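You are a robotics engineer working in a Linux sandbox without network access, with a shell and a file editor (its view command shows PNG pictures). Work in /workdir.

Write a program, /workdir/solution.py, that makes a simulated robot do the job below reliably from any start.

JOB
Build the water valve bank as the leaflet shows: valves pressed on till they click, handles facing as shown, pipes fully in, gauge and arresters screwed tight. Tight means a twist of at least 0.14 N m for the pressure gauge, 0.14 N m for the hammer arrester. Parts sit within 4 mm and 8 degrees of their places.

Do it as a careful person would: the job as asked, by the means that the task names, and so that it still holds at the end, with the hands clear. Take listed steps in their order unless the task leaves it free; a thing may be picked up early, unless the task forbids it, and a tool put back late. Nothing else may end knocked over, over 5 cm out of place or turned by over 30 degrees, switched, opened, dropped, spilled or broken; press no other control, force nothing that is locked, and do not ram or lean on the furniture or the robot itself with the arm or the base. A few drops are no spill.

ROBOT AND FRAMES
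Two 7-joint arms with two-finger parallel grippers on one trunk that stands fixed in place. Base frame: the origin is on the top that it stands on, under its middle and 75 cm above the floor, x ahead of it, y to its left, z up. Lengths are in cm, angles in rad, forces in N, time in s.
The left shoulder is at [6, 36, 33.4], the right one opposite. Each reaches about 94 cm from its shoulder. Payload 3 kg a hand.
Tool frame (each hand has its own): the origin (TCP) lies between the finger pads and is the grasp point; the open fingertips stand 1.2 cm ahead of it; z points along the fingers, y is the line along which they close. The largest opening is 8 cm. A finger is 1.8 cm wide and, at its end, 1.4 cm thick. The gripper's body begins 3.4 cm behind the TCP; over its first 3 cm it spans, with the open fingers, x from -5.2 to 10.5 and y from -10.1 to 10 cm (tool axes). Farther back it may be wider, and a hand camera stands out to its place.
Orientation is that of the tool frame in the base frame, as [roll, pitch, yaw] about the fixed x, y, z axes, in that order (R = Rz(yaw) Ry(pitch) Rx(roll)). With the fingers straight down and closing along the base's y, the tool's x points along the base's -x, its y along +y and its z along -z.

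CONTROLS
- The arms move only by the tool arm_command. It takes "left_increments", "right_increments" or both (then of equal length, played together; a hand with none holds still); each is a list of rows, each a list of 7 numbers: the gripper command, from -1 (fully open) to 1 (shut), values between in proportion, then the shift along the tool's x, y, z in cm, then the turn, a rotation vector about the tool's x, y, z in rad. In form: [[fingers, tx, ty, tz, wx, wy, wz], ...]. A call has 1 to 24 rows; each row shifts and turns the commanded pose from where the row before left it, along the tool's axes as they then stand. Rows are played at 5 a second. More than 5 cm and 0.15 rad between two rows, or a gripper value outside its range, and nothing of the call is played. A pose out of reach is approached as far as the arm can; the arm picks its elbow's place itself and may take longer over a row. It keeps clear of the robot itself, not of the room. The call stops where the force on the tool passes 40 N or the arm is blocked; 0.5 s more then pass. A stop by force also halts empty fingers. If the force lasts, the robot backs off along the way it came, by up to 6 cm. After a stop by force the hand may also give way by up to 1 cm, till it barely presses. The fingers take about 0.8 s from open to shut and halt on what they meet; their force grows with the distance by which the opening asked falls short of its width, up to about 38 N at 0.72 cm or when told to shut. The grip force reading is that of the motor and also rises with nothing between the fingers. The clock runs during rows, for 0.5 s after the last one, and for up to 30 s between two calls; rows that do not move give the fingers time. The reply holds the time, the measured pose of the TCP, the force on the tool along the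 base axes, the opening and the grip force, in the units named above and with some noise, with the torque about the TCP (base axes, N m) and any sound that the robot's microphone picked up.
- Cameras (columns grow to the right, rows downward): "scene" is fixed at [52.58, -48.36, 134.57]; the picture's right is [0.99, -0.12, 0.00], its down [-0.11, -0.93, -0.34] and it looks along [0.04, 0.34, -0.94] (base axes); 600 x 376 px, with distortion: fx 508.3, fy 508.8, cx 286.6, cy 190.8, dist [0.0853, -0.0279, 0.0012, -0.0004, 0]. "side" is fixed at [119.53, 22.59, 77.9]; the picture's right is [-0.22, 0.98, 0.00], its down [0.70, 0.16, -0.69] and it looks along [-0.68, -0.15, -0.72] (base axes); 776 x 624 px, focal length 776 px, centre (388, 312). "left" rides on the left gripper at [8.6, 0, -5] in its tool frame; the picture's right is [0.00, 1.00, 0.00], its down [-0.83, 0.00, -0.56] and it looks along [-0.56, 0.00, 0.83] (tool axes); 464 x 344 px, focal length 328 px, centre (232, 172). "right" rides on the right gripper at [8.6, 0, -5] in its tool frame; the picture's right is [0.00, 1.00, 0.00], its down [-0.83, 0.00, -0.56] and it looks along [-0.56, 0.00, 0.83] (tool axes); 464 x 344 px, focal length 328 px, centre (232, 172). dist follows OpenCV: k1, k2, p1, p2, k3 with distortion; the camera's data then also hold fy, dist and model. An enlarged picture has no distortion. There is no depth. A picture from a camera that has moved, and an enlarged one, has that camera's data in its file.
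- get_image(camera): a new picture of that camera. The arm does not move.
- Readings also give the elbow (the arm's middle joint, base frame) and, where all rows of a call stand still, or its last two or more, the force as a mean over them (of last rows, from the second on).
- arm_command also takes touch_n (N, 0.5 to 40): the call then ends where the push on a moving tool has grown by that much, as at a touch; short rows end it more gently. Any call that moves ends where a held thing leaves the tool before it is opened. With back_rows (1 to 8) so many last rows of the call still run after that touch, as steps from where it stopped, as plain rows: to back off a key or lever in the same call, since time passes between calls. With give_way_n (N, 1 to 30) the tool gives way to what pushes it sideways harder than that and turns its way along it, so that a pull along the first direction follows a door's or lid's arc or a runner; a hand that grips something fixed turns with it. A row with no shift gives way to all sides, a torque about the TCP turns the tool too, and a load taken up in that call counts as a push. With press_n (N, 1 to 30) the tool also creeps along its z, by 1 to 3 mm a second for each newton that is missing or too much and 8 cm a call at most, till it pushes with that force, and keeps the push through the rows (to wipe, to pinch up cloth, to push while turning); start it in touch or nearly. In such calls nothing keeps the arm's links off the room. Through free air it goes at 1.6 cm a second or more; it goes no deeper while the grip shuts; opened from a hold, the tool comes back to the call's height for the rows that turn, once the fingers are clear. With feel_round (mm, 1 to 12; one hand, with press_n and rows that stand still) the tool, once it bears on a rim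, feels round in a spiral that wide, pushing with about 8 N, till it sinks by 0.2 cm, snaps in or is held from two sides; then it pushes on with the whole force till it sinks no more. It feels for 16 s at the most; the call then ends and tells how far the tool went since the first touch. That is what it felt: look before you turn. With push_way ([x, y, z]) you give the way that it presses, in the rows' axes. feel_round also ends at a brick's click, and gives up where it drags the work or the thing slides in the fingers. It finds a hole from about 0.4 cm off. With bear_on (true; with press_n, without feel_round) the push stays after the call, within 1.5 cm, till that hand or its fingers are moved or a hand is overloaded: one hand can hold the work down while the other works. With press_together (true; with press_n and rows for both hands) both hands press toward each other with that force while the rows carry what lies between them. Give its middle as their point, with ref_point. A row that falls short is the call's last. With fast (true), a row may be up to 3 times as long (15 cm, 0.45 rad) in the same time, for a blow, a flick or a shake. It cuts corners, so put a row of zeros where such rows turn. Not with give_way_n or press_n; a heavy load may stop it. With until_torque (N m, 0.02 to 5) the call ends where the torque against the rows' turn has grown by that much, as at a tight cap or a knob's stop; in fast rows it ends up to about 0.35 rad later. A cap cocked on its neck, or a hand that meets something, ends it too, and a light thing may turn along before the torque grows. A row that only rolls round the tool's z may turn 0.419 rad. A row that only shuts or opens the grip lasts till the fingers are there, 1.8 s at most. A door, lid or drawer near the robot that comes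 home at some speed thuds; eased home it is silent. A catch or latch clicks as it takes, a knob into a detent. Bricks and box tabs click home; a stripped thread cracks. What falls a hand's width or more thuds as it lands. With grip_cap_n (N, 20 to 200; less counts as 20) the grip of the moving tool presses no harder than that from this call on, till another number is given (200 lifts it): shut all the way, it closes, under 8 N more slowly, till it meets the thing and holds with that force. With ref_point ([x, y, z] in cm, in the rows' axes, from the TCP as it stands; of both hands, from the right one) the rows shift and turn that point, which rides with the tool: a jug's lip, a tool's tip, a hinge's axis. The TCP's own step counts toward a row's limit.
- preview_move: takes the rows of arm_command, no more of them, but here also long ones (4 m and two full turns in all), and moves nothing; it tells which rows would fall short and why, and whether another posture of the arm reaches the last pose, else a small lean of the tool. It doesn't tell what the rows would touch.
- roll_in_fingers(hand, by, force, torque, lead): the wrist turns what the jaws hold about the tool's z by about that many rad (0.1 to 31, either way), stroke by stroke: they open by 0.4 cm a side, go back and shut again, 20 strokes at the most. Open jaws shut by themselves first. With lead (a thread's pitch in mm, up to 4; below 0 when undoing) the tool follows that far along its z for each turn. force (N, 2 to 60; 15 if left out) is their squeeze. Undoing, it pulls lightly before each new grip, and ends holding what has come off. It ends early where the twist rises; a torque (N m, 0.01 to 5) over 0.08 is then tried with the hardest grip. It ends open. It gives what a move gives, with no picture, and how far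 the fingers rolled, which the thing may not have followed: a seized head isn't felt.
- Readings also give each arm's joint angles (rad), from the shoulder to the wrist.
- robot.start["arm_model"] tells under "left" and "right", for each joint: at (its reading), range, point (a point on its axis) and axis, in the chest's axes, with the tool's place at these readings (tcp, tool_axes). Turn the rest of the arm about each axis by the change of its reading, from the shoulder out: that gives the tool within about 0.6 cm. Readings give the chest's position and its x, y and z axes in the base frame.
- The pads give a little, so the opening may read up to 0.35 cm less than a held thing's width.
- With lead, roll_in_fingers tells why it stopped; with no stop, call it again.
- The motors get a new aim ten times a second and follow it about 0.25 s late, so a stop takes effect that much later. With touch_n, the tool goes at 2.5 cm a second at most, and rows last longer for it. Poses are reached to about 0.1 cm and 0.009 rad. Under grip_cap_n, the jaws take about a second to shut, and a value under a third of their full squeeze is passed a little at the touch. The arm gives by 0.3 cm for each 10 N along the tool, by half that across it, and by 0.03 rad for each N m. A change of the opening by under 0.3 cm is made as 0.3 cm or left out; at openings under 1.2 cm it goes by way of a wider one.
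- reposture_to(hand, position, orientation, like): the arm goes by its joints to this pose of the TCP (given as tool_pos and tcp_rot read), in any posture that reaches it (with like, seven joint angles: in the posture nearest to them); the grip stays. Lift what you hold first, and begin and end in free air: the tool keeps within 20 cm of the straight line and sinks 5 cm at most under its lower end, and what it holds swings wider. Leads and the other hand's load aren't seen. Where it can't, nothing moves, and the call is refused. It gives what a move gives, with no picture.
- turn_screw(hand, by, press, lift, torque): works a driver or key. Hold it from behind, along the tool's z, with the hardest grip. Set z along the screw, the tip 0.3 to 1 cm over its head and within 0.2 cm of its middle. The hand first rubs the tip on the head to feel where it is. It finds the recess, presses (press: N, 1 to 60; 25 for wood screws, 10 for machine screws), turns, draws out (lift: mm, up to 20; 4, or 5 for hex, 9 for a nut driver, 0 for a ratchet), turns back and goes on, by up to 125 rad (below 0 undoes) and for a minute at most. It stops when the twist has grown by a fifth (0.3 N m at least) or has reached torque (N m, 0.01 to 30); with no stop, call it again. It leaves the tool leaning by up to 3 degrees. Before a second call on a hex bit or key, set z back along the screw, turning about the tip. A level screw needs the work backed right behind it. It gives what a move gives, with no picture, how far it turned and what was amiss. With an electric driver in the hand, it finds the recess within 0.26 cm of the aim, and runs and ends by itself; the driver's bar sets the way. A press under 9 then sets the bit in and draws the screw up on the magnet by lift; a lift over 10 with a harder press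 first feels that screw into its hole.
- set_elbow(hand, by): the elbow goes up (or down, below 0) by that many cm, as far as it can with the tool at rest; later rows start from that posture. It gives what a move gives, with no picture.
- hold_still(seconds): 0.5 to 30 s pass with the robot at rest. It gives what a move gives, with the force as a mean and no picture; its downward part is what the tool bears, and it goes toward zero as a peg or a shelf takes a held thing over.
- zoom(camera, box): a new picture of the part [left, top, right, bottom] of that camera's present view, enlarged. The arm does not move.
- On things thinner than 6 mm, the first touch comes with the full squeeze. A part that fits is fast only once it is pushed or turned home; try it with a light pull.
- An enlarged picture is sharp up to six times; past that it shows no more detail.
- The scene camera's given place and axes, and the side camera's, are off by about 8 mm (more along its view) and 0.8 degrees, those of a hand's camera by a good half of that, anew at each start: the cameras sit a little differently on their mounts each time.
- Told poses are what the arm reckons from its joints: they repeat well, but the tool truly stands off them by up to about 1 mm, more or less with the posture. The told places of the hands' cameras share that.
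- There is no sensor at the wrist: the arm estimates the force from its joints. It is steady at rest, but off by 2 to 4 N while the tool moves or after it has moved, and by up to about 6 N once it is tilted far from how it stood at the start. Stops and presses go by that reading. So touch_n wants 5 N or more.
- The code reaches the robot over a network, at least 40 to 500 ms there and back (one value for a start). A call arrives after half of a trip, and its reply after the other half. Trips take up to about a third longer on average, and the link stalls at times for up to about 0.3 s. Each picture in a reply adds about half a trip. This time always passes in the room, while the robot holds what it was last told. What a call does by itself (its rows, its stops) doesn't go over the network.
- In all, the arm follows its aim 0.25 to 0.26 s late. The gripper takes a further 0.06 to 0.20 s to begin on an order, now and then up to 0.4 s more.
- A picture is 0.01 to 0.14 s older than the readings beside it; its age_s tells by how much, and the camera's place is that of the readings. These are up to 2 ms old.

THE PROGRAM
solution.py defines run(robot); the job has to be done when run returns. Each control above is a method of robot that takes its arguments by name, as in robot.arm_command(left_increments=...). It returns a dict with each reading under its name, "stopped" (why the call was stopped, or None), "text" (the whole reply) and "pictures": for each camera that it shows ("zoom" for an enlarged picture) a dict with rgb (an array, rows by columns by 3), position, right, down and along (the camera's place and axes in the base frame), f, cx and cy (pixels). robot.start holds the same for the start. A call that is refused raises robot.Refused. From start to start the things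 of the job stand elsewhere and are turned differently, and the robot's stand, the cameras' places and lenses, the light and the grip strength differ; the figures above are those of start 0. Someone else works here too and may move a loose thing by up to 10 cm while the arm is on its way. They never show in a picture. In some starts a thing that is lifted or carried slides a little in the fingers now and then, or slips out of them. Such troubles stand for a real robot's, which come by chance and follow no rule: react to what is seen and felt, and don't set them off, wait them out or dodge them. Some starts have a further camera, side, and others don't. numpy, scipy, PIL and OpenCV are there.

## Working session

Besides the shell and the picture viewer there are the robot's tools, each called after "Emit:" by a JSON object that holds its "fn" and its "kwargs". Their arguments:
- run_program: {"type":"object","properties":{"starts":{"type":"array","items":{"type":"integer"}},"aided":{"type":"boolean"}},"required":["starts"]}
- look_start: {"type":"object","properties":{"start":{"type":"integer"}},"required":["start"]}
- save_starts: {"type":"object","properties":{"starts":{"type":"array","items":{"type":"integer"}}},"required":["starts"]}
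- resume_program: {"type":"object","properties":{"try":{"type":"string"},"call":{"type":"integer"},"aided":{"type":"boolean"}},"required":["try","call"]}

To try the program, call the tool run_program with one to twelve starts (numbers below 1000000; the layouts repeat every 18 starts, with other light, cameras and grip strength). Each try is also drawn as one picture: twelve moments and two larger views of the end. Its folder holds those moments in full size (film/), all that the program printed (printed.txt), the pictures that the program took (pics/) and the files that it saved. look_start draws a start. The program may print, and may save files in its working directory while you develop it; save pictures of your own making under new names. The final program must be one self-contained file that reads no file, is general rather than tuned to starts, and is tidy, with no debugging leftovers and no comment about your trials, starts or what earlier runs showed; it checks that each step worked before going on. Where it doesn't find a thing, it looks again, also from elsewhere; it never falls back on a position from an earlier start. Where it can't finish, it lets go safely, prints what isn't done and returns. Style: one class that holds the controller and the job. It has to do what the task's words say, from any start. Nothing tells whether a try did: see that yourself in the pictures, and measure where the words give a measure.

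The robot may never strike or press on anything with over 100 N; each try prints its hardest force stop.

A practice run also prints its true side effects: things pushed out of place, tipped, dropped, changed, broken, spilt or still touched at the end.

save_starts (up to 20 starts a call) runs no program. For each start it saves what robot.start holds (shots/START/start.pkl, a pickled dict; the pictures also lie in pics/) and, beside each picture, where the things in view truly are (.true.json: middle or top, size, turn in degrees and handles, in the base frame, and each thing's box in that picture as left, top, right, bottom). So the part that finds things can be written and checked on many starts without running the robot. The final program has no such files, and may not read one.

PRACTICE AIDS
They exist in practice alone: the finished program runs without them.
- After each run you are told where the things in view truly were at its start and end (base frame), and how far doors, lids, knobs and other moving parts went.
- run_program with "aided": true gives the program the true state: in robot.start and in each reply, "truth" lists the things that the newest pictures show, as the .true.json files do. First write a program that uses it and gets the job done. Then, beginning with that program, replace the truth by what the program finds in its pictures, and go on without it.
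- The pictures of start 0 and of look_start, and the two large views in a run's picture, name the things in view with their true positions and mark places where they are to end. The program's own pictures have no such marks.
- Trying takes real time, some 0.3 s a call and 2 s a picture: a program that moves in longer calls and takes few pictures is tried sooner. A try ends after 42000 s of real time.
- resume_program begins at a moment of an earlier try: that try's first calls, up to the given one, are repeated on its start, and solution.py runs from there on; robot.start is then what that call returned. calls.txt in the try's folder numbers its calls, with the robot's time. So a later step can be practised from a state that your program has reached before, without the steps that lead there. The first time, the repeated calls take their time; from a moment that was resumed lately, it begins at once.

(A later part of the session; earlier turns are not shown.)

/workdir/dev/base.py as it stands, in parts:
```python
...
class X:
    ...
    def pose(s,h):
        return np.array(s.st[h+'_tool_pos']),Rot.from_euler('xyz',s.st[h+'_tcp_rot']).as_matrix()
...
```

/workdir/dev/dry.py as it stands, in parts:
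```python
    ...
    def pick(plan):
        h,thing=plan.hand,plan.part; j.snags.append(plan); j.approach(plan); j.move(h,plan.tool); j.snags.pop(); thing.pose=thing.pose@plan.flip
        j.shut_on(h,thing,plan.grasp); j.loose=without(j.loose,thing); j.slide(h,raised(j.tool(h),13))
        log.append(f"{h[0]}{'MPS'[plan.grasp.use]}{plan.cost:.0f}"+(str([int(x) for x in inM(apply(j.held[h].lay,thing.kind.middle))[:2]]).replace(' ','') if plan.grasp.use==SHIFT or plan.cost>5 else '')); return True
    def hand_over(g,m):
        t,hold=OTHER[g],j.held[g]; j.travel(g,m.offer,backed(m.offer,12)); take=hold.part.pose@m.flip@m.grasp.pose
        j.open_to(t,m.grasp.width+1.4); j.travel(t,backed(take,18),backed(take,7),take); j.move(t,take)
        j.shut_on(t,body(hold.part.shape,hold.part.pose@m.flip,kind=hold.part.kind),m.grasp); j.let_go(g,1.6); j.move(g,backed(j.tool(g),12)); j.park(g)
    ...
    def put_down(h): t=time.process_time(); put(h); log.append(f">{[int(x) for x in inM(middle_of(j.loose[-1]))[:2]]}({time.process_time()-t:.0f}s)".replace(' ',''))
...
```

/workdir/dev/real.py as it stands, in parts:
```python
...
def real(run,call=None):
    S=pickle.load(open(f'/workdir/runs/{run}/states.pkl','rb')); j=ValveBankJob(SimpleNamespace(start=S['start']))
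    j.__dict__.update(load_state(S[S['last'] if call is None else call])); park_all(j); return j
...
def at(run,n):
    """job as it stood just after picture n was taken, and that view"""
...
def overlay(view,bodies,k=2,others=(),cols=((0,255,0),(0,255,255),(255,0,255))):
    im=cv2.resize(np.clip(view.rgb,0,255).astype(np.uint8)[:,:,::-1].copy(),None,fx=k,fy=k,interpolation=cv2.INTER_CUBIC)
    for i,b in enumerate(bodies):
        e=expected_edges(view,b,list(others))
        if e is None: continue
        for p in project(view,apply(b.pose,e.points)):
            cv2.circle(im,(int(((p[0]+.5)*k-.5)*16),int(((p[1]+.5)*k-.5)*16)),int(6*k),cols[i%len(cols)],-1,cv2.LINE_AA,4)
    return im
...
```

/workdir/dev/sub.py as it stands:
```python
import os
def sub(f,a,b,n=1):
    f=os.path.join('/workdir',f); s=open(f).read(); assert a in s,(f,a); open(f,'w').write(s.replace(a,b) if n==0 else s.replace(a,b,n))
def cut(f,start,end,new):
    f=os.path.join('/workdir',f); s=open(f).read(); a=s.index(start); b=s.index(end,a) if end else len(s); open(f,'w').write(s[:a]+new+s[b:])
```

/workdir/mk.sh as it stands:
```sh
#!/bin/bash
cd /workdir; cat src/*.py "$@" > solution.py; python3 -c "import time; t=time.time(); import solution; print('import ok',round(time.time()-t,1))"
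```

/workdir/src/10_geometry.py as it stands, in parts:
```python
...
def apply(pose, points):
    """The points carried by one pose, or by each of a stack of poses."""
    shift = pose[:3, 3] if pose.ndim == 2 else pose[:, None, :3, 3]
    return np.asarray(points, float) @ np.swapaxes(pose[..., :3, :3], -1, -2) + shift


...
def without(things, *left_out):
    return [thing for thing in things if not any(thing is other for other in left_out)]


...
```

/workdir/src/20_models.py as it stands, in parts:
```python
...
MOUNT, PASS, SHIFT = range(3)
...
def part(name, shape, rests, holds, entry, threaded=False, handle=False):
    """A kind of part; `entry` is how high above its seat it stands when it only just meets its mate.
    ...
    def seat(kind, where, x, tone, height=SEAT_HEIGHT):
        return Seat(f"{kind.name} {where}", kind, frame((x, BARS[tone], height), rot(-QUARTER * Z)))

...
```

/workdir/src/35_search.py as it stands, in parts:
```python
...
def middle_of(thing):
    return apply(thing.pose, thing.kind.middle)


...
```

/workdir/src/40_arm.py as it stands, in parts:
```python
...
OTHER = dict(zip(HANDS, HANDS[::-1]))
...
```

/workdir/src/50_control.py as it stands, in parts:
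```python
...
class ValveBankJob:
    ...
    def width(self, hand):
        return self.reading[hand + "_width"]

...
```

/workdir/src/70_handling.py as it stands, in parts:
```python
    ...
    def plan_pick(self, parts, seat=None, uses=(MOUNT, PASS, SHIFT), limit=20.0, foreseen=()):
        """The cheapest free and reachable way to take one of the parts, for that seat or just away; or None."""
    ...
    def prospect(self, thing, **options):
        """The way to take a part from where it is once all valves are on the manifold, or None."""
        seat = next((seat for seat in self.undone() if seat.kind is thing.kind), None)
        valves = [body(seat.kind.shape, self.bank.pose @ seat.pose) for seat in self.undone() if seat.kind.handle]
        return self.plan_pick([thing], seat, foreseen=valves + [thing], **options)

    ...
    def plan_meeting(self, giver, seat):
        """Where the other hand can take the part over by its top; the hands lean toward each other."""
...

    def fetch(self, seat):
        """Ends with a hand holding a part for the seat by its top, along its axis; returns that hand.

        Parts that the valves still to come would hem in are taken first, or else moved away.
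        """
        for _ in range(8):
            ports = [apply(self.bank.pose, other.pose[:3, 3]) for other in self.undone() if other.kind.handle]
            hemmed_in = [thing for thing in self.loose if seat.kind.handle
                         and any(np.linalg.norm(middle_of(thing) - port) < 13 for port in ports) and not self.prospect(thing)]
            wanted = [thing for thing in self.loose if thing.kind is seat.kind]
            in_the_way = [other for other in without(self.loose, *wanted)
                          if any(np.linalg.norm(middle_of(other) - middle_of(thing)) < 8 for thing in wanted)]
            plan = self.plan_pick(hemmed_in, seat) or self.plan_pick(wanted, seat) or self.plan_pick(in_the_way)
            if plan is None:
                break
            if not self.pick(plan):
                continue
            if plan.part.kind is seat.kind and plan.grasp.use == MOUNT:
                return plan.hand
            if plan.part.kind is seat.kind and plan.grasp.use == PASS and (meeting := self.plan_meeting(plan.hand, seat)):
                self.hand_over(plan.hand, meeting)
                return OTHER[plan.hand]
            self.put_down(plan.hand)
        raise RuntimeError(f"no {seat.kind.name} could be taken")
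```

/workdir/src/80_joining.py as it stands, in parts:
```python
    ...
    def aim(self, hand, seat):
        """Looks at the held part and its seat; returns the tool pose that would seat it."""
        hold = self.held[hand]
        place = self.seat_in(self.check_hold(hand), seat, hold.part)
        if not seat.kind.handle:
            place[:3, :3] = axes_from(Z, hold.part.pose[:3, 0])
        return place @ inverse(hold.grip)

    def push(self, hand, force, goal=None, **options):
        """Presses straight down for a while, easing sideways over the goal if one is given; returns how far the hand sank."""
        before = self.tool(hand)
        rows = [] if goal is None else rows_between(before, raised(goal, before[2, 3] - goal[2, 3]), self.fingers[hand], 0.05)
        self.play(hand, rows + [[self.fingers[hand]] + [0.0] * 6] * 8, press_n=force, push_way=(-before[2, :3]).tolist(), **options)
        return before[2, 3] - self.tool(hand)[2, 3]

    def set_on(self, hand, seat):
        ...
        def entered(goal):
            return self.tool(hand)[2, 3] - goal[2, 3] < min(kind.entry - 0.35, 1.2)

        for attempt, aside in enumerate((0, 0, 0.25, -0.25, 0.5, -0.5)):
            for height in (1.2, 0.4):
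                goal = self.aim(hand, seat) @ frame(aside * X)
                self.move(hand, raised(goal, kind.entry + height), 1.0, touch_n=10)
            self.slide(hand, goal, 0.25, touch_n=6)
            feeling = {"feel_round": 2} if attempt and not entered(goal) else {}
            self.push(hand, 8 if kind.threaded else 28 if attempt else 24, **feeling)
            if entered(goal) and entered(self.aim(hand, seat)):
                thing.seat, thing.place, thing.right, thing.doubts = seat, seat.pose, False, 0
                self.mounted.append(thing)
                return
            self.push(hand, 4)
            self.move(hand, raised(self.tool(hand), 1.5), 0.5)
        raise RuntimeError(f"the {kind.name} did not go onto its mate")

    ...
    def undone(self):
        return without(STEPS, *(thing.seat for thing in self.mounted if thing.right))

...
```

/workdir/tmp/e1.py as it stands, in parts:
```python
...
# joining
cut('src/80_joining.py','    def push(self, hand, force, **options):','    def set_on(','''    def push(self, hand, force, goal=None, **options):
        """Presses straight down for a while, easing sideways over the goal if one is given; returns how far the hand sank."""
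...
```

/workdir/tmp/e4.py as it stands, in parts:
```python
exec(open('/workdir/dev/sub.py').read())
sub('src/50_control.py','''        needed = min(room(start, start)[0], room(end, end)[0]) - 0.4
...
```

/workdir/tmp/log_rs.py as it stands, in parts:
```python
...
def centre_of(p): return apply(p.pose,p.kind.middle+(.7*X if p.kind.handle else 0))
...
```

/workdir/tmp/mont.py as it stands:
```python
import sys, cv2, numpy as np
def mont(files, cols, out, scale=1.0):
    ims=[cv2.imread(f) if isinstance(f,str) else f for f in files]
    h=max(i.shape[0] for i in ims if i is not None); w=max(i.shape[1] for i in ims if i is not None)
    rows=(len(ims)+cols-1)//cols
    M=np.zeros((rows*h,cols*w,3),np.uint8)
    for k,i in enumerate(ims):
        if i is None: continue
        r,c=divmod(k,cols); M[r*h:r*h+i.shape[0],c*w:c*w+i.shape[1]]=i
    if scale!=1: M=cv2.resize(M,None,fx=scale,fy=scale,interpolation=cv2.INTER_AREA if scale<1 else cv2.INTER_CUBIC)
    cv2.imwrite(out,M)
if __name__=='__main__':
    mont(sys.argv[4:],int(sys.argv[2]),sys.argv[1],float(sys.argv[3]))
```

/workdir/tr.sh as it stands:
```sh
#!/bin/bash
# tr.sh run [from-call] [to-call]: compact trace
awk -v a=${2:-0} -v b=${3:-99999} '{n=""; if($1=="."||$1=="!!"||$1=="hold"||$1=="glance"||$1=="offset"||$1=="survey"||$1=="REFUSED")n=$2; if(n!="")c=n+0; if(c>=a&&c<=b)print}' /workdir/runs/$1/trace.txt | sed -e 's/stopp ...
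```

View /workdir/tmp/a.png

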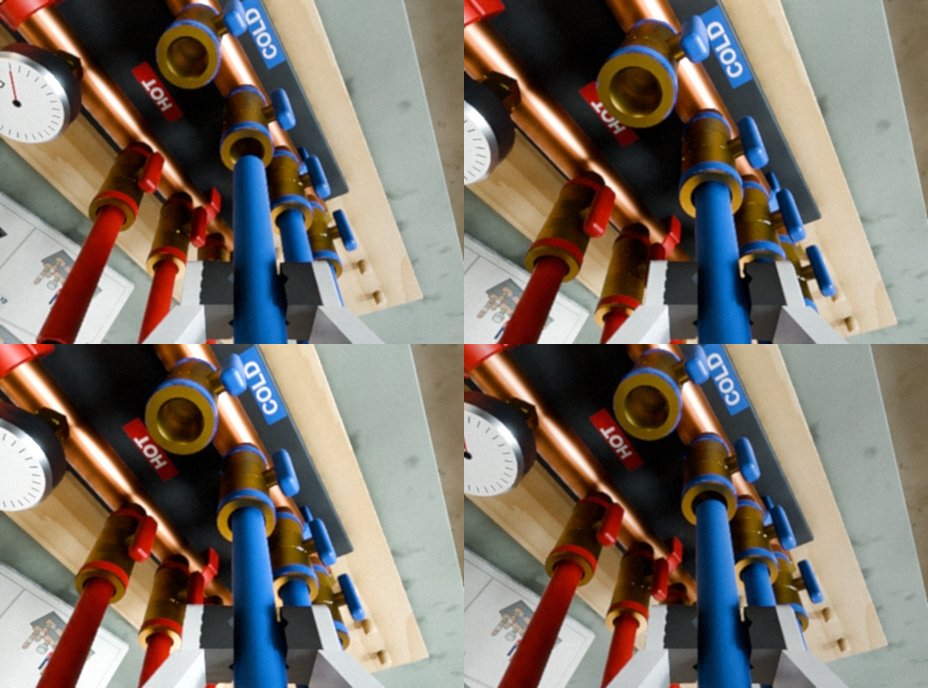

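```bash
cd /workdir && cat > tmp/v1.py <<'E'
exec(open('/workdir/dev/real.py').read())
ims=[]
for run,n,h in (('033_start269',77,'left'),('033_start269',447,'left'),('033_start262',605,'left')):
    j,v=at(run,n); hold=j.held[h]
    print([t for t in j.e['truth'] if hold.part.kind.name.split()[-1] in t['name'] and t['centre'][2]>8], centre_of(hold.part), j.width(h), hold.width)
    ims.append(overlay(v,[hold.part],1))
j,v=at('033_start274',591); ims.append(overlay(v,j.loose,1))
cv2.imwrite('/workdir/tmp/a.png',cv2.resize(np.vstack([np.hstack(ims[:2]),np.hstack(ims[2:])]),None,fx=1.3,fy=1.3))
E
python3 tmp/v1.py; W=200 ./tr.sh 033_start274 575 600
```

```text
[{'name': 'pressure gauge', 'centre': [87.5, 29.7, 15.3], 'size': [5.0, 5.0, 4.8], 'yaw': -41.0, 'tilt': 0, 'foot_top_z': [12.9, 17.7]}] [87.891 29.773 15.398] 5.26 5.26
[{'name': 'red valve', 'centre': [40.2, -7.2, 20.3], 'size': [2.7, 4.2, 6.0], 'yaw': 67.0, 'tilt': 47, 'foot_top_z': [16.9, 23.7]}, {'name': 'red valve', 'centre': [39.0, -1.5, 9.5], 'size': [2.7, 4.2, 6.0], 'yaw': 47.0, 'tilt': 0, 'foot_top_z': [6.5, 12.5]}, {'name': 'red valve', 'centre': [42.8, 2.4, 9.5], 'size': [2.7, 4.2, 6.0], 'yaw': 46.0, 'tilt': 0, 'foot_top_z': [6.5, 12.5]}] [40.347 -6.881 20.462] 4.1 4.1
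[{'name': 'blue valve', 'centre': [49.5, -4.0, 9.5], 'size': [2.7, 4.2, 6.0], 'yaw': 44.0, 'tilt': 0, 'foot_top_z': [6.5, 12.5]}, {'name': 'blue valve', 'centre': [53.4, -0.1, 9.5], 'size': [2.7, 4.2, 6.0], 'yaw': 43.0, 'tilt': 1, 'foot_top_z': [6.5, 12.6]}, {'name': 'blue valve', 'centre': [45.6, -7.9, 9.5], 'size': [2.7, 4.2, 6.0], 'yaw': 43.0, 'tilt': 0, 'foot_top_z': [6.5, 12.5]}, {'name': 'red valve', 'centre': [46.9, 6.4, 9.5], 'size': [2.7, 4.2, 6.0], 'yaw': 44.0, 'tilt': 0, 'foot_top_z': [6.5, 12.5]}, {'name': 'red valve', 'centre': [39.1, -1.4, 9.5], 'size': [2.7, 4.2, 6.0], 'yaw': 43.0, 'tilt': 0, 'foot_top_z': [6.5, 12.5]}, {'name': 'red valve', 'centre': [43.0, 2.5, 9.5], 'size': [2.7, 4.2, 6.0], 'yaw': 43.0, 'tilt': 0, 'foot_top_z': [6.5, 12.5]}] [ 32.382 -31.07   14.461] 0.0 5.99
  hold 575 aim m[0.96] w2.55 tcp[-0.03,-0.08,5.37] ax[-0.039,-0.011,-0.999] err[0.09,0.02,0.12] y42.0 t1/1
   aim m[0.88] part-seat [-0.04,0.03,0.08] bank [0.08,-0.11] 0.3 spin [0.019,0.001,0.035]
  hold 577 aim m[0.96] w2.55 tcp[-0.01,-0.06,5.4] ax[-0.033,-0.009,-0.999] err[0.07,0.02,0.09] y44.0 t1/1
   aim m[0.88] part-seat [-0.06,0.02,0.06] bank [0.07,-0.1] 0.3 spin [0.014,-0.002,-0.003]
  offset 581 blue valve at port 3 m[0.9] 0.98 z0.17 spin-1.5 err[0.12,-0.08,0.0] y44.0 t1/0
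== blue valve at port 4 call 582 t1493.2 cpu 277
  plan None 0.0s
  plan (left,blue valve,[-41.3,11.3,2.1],use,2,w,6.0,np.float64(7.6),lean,0.42,cost,7.28) 20.5s
  glance 588 True err[0.41,-0.17,0.11] y-175.0 t78/77 loose 8 of 8
  glance 591 True err[0.32,-0.18,0.03] y-175.0 t78/77 loose 8 of 8
   !! 595 fetch/pick the left hand missed the blue valve fit 0.82
blue valve at port 4: the left hand missed the blue valve
```

View /workdir/tmp/a.png

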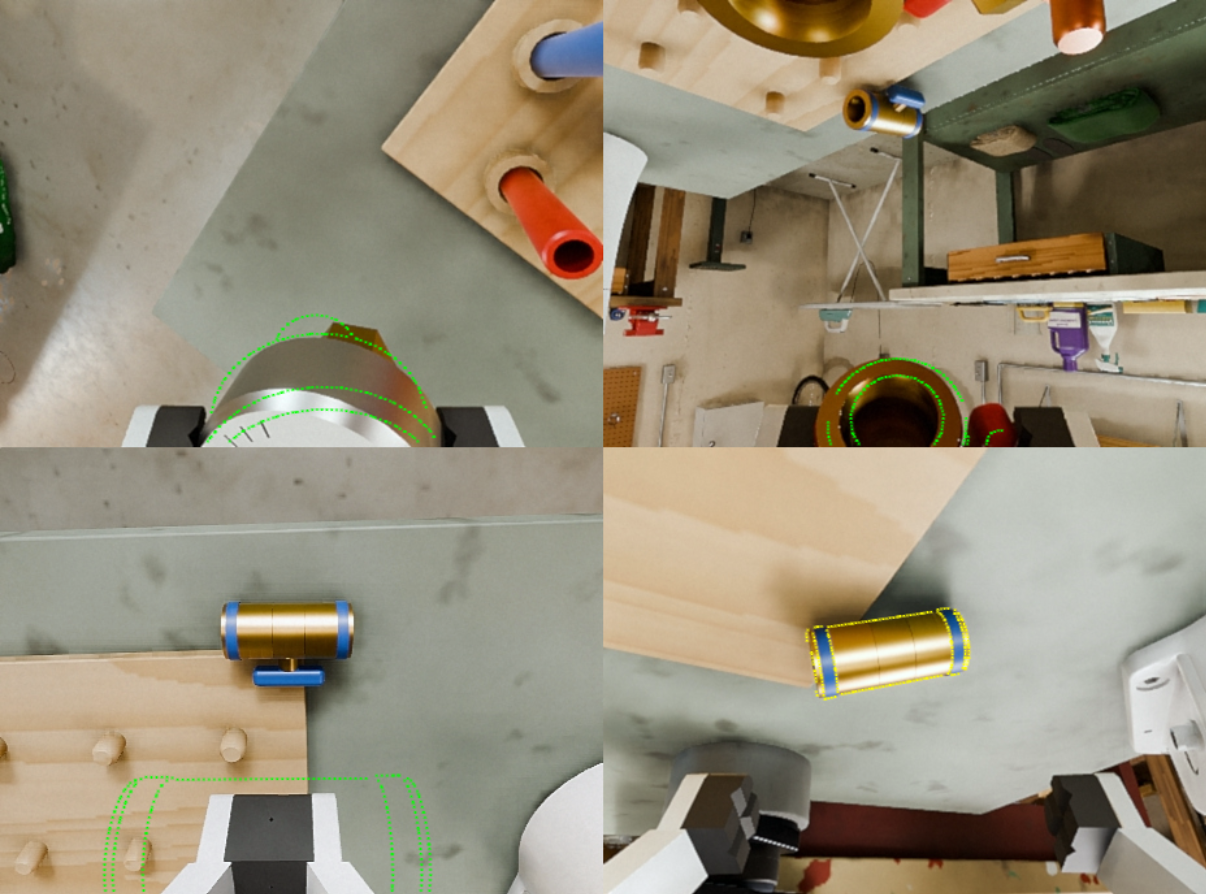

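```bash
cd /workdir && cp -r src src_bak_033 && cat > tmp/e.py <<'E'
exec(open('/workdir/dev/sub.py').read())
s=open('/workdir/src/70_handling.py').read()
i=s.index('    def fetch(self, seat):')
s=s[:i]+'''    def neighbours(self, parts):
        return [other for other in without(self.loose, *parts)
                if any(np.linalg.norm(middle_of(other) - middle_of(thing)) < 8 for thing in parts)]

    def hemmed_in(self):
        """The loose parts that would be hard to get at once the remaining valves are on the manifold."""
        ports = [apply(self.bank.pose, seat.pose[:3, 3]) for seat in self.undone() if seat.kind.handle]
        return [thing for thing in self.loose if any(np.linalg.norm(middle_of(thing) - port) < 13 for port in ports)
                and not self.prospect(thing, limit=6.5)]

    def fetch(self, seat):
        """Ends with a hand holding a part for the seat by its top, along its axis; returns that hand.

        Parts that a valve on this seat might hem in are taken first, or else moved away.
        """
        for _ in range(12):
            urgent = self.hemmed_in() if seat.kind.handle else []
            wanted = [thing for thing in self.loose if thing.kind is seat.kind]
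            clearing = self.plan_pick(urgent, seat) or self.plan_pick(self.neighbours(urgent))
            plan = clearing or self.plan_pick(wanted, seat) or self.plan_pick(self.neighbours(wanted))
            if plan is None:
                break
            if not self.pick(plan):
                continue
            if plan.part.kind is seat.kind and not (clearing and without(urgent, plan.part)):
                if plan.grasp.use == MOUNT:
                    return plan.hand
                if plan.grasp.use == PASS and (meeting := self.plan_meeting(plan.hand, seat)):
                    self.hand_over(plan.hand, meeting)
                    return OTHER[plan.hand]
            self.put_down(plan.hand)
        raise RuntimeError(f"no {seat.kind.name} could be taken")
'''
open('/workdir/src/70_handling.py','w').write(s)
sub('src/80_joining.py','''            feeling = {"feel_round": 2} if attempt and not entered(goal) else {}
            self.push(hand, 8 if kind.threaded else 28 if attempt else 24, **feeling)
            if entered(goal) and entered(self.aim(hand, seat)):''','''            met_rim = not entered(goal)
            feeling = {"feel_round": 2} if attempt and met_rim else {}
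            self.push(hand, 8 if kind.threaded else 28 if attempt else 24, **feeling)
            if not met_rim or entered(goal) and entered(self.aim(hand, seat)):''')
E
python3 tmp/e.py && ./mk.sh dev/log.py && cat dev/dry.py | head -70
```

```text
import ok 1.2
"""planning-only rehearsal: no vision, no physics"""
exec(open('/workdir/dev/real.py').read())
LAY={}
for p in sorted(glob.glob('/workdir/runs/02[08]_start*')+glob.glob('/workdir/runs/031_start*')):
    LAY[int(p[-3:])%18]=os.path.basename(p)
def fresh(n):
    S=pickle.load(open(f'/workdir/runs/{LAY[n]}/states.pkl','rb')); calls=sorted(k for k in S if isinstance(k,int))
    for c in calls:
        j=real(LAY[n],c)
        if len(j.loose)>=16: return j
    return real(LAY[n])
def rig(j,log):
    def seth(h,q):
        set_pose(j,h,tool_poses(j.arms[h],q)[0],q)
        for k,hold in j.held.items(): hold.part.pose=j.tool(k)@hold.grip
    def swing(h,a,b,pose=None): seth(h,b)
    def slide(h,goal,*a,**k):
        q=j.joints(h)
        for s in np.linspace(0,1,5)[1:]:
            a=SimpleNamespace(**vars(j.arms[h])); a.low=a.low-.08; a.high=a.high+.08
            r=reaching(a,between(j.tool(h),goal,s),q)
            if not len(r): break
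            q=r[0]
        seth(h,q); j.reading['text']=''
    def open_to(h,w): j.reading[h+'_width']=w
    j.swing,j.slide,j.open_to=swing,slide,open_to
    j.stay=lambda *a,**k: None; j.check_hold=lambda h: None; j.reading['text']=''
    shut=j.shut_on
    def shut_on(h,thing,grasp): j.reading[h+'_width']=grasp.width; shut(h,thing,grasp)
    j.shut_on=shut_on
    def pick(plan):
        h,thing=plan.hand,plan.part; j.snags.append(plan); j.approach(plan); j.move(h,plan.tool); j.snags.pop(); thing.pose=thing.pose@plan.flip
        j.shut_on(h,thing,plan.grasp); j.loose=without(j.loose,thing); j.slide(h,raised(j.tool(h),13))
        log.append(f"{h[0]}{'MPS'[plan.grasp.use]}{plan.cost:.0f}"+(str([int(x) for x in inM(apply(j.held[h].lay,thing.kind.middle))[:2]]).replace(' ','') if plan.grasp.use==SHIFT or plan.cost>5 else '')); return True
    def hand_over(g,m):
        t,hold=OTHER[g],j.held[g]; j.travel(g,m.offer,backed(m.offer,12)); take=hold.part.pose@m.flip@m.grasp.pose
        j.open_to(t,m.grasp.width+1.4); j.travel(t,backed(take,18),backed(take,7),take); j.move(t,take)
        j.shut_on(t,body(hold.part.shape,hold.part.pose@m.flip,kind=hold.part.kind),m.grasp); j.let_go(g,1.6); j.move(g,backed(j.tool(g),12)); j.park(g)
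    put=j.put_down
    def put_down(h): t=time.process_time(); put(h); log.append(f">{[int(x) for x in inM(middle_of(j.loose[-1]))[:2]]}({time.process_time()-t:.0f}s)".replace(' ',''))
    def mount(seat):
        h=j.fetch(seat); thing=j.held[h].part; place=j.bank.pose@seat.pose; pl=j.placing(h,j.held[h].grip,seat.kind,place)
        if pl is None: raise RuntimeError('cannot be seated')
        top=max([11.0]+[o.pose[2,3]+o.kind.length for o in j.mounted])
        j.travel(h,raised(pl[1],top+3-place[2,3]),raised(pl[1],5),pl[1]); j.move(h,pl[1])
        thing.seat,thing.place,thing.right,thing.doubts=seat,seat.pose,True,0; j.let_go(h); thing.pose=place; j.mounted.append(thing); j.move(h,raised(j.tool(h),13)); log.append(h[0].upper()+'|')
    j.pick,j.hand_over,j.put_down,j.mount=pick,hand_over,put_down,mount
    j.check_seat=lambda *a:None; j.aligned=lambda *a:None; j.look=lambda *a:None
def premount(j,k):
    for seat in STEPS[:k]:
        if any(t.seat is seat for t in j.mounted): continue
        p=next(p for p in j.loose if p.kind is seat.kind); j.loose=without(j.loose,p)
        j.mounted.append(body(seat.kind.shape,j.bank.pose@seat.pose,kind=seat.kind,seat=seat,place=seat.pose,right=True,doubts=0))
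def disturb(j,rng):
    p=rng.choice([p for p in j.loose if p.kind.handle])
    for _ in range(200):
        a,d=rng.uniform(0,6.3),rng.uniform(3,10); t=copy_of(p); c=middle_of(p)
        t.pose=frame(c+d*heading(a))@turned(rng.uniform(-.5,.5)*Z)@frame(-c)@p.pose
        t.pose=raised(t.pose,-headroom(t,j.grounds)); lv=ground_under(j.grounds,apply(t.pose,t.kind.core))
        if np.ptp(lv)==0 and lv[0]<1 and clearance(apply(t.pose,t.kind.skin.points),without(j.things(p),j.table,j.board),1)>.5: p.pose=t.pose; return [int(x) for x in inM(middle_of(p))[:2]]
def play(j,upto,log):
    bad=0
    while len(j.mounted)<upto and bad<3:
        try: j.mount(j.undone()[0])
        except RuntimeError as e:
            log.append(f'!!{e}!!'); bad+=1
            try: j.recover()
            except RuntimeError as e: log.append(f'!!rec {e}!!')
    return bad<3
if __name__=='__main__':
```

```bash
cd /workdir && (python3 dev/dry.py 10 9 0 27 > tmp/d1.txt 2>&1 & python3 dev/dry.py 10 6 45 24 > tmp/d2.txt 2>&1; wait); cat tmp/d1.txt tmp/d2.txt | cut -c1-600
```

```text
9 ok rS6[-15,11] >[-1,14](8s) rP4 L|lP4 R|lS5[-31,1] >[-18,14](7s) rP3 L|rP4 L|lP4 R|lP5 R|lS5[-35,8] >[-22,14](25s) rP4 L| 95s
0 ok rS5[-14,12] >[-15,14](19s) lP3 R|rS4[-15,14] >[-18,11](15s) rP4 L|lS6[-38,4] >[21,11](14s) lP4 R|lP4 R|lS4[-35,-3] >[-32,-2](13s) lP4 R|lP5 R|lS6[0,13] >[25,11](12s) lP4 R| 149s
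27 ok [[-13,20],[-27,-16],[-20,16]] rS5[-15,11] >[-1,14](17s) rS4[-20,16] >[-22,14](6s) rP4 L|lS5[-31,1] >[-18,14](6s) rP3 L|rS7[-13,20] >[-22,11](8s) rP4 L|rP4 L|lP4 R|lP4 R|lS5[-35,8] >[-22,14](23s) rP4 L| 118s
6 ok rS5[-15,12] >[18,14](23s) rP4 L|lP4 R|lS5[-31,10] >[-25,14](14s) lP4 R|rM0 R|lP3 R|lS4[-29,-1] >[-19,14](11s) rP4 L|lP5[-39,8] R| 110s
45 ok [[-46,-4],[-40,-13],[-47,-12]] rS6[-15,11] >[-1,14](9s) rP4 L|lP4 R|lS5[-31,1] >[-18,14](7s) rP3 L|rP4 L|lS5[-35,8] >[-22,14](25s) rP4 L|lP5[-40,-13] R|lP5 R| 118s
24 ok [[-16,19],[-9,14],[-31,13]] lP4 R|rP5 L|rS6[-31,13] >[-12,14](16s) rP4 L|rM0 R|lP3 R|lS4[-29,-1] >[-19,14](11s) rP4 L|lP5[-39,8] R| 84s
```

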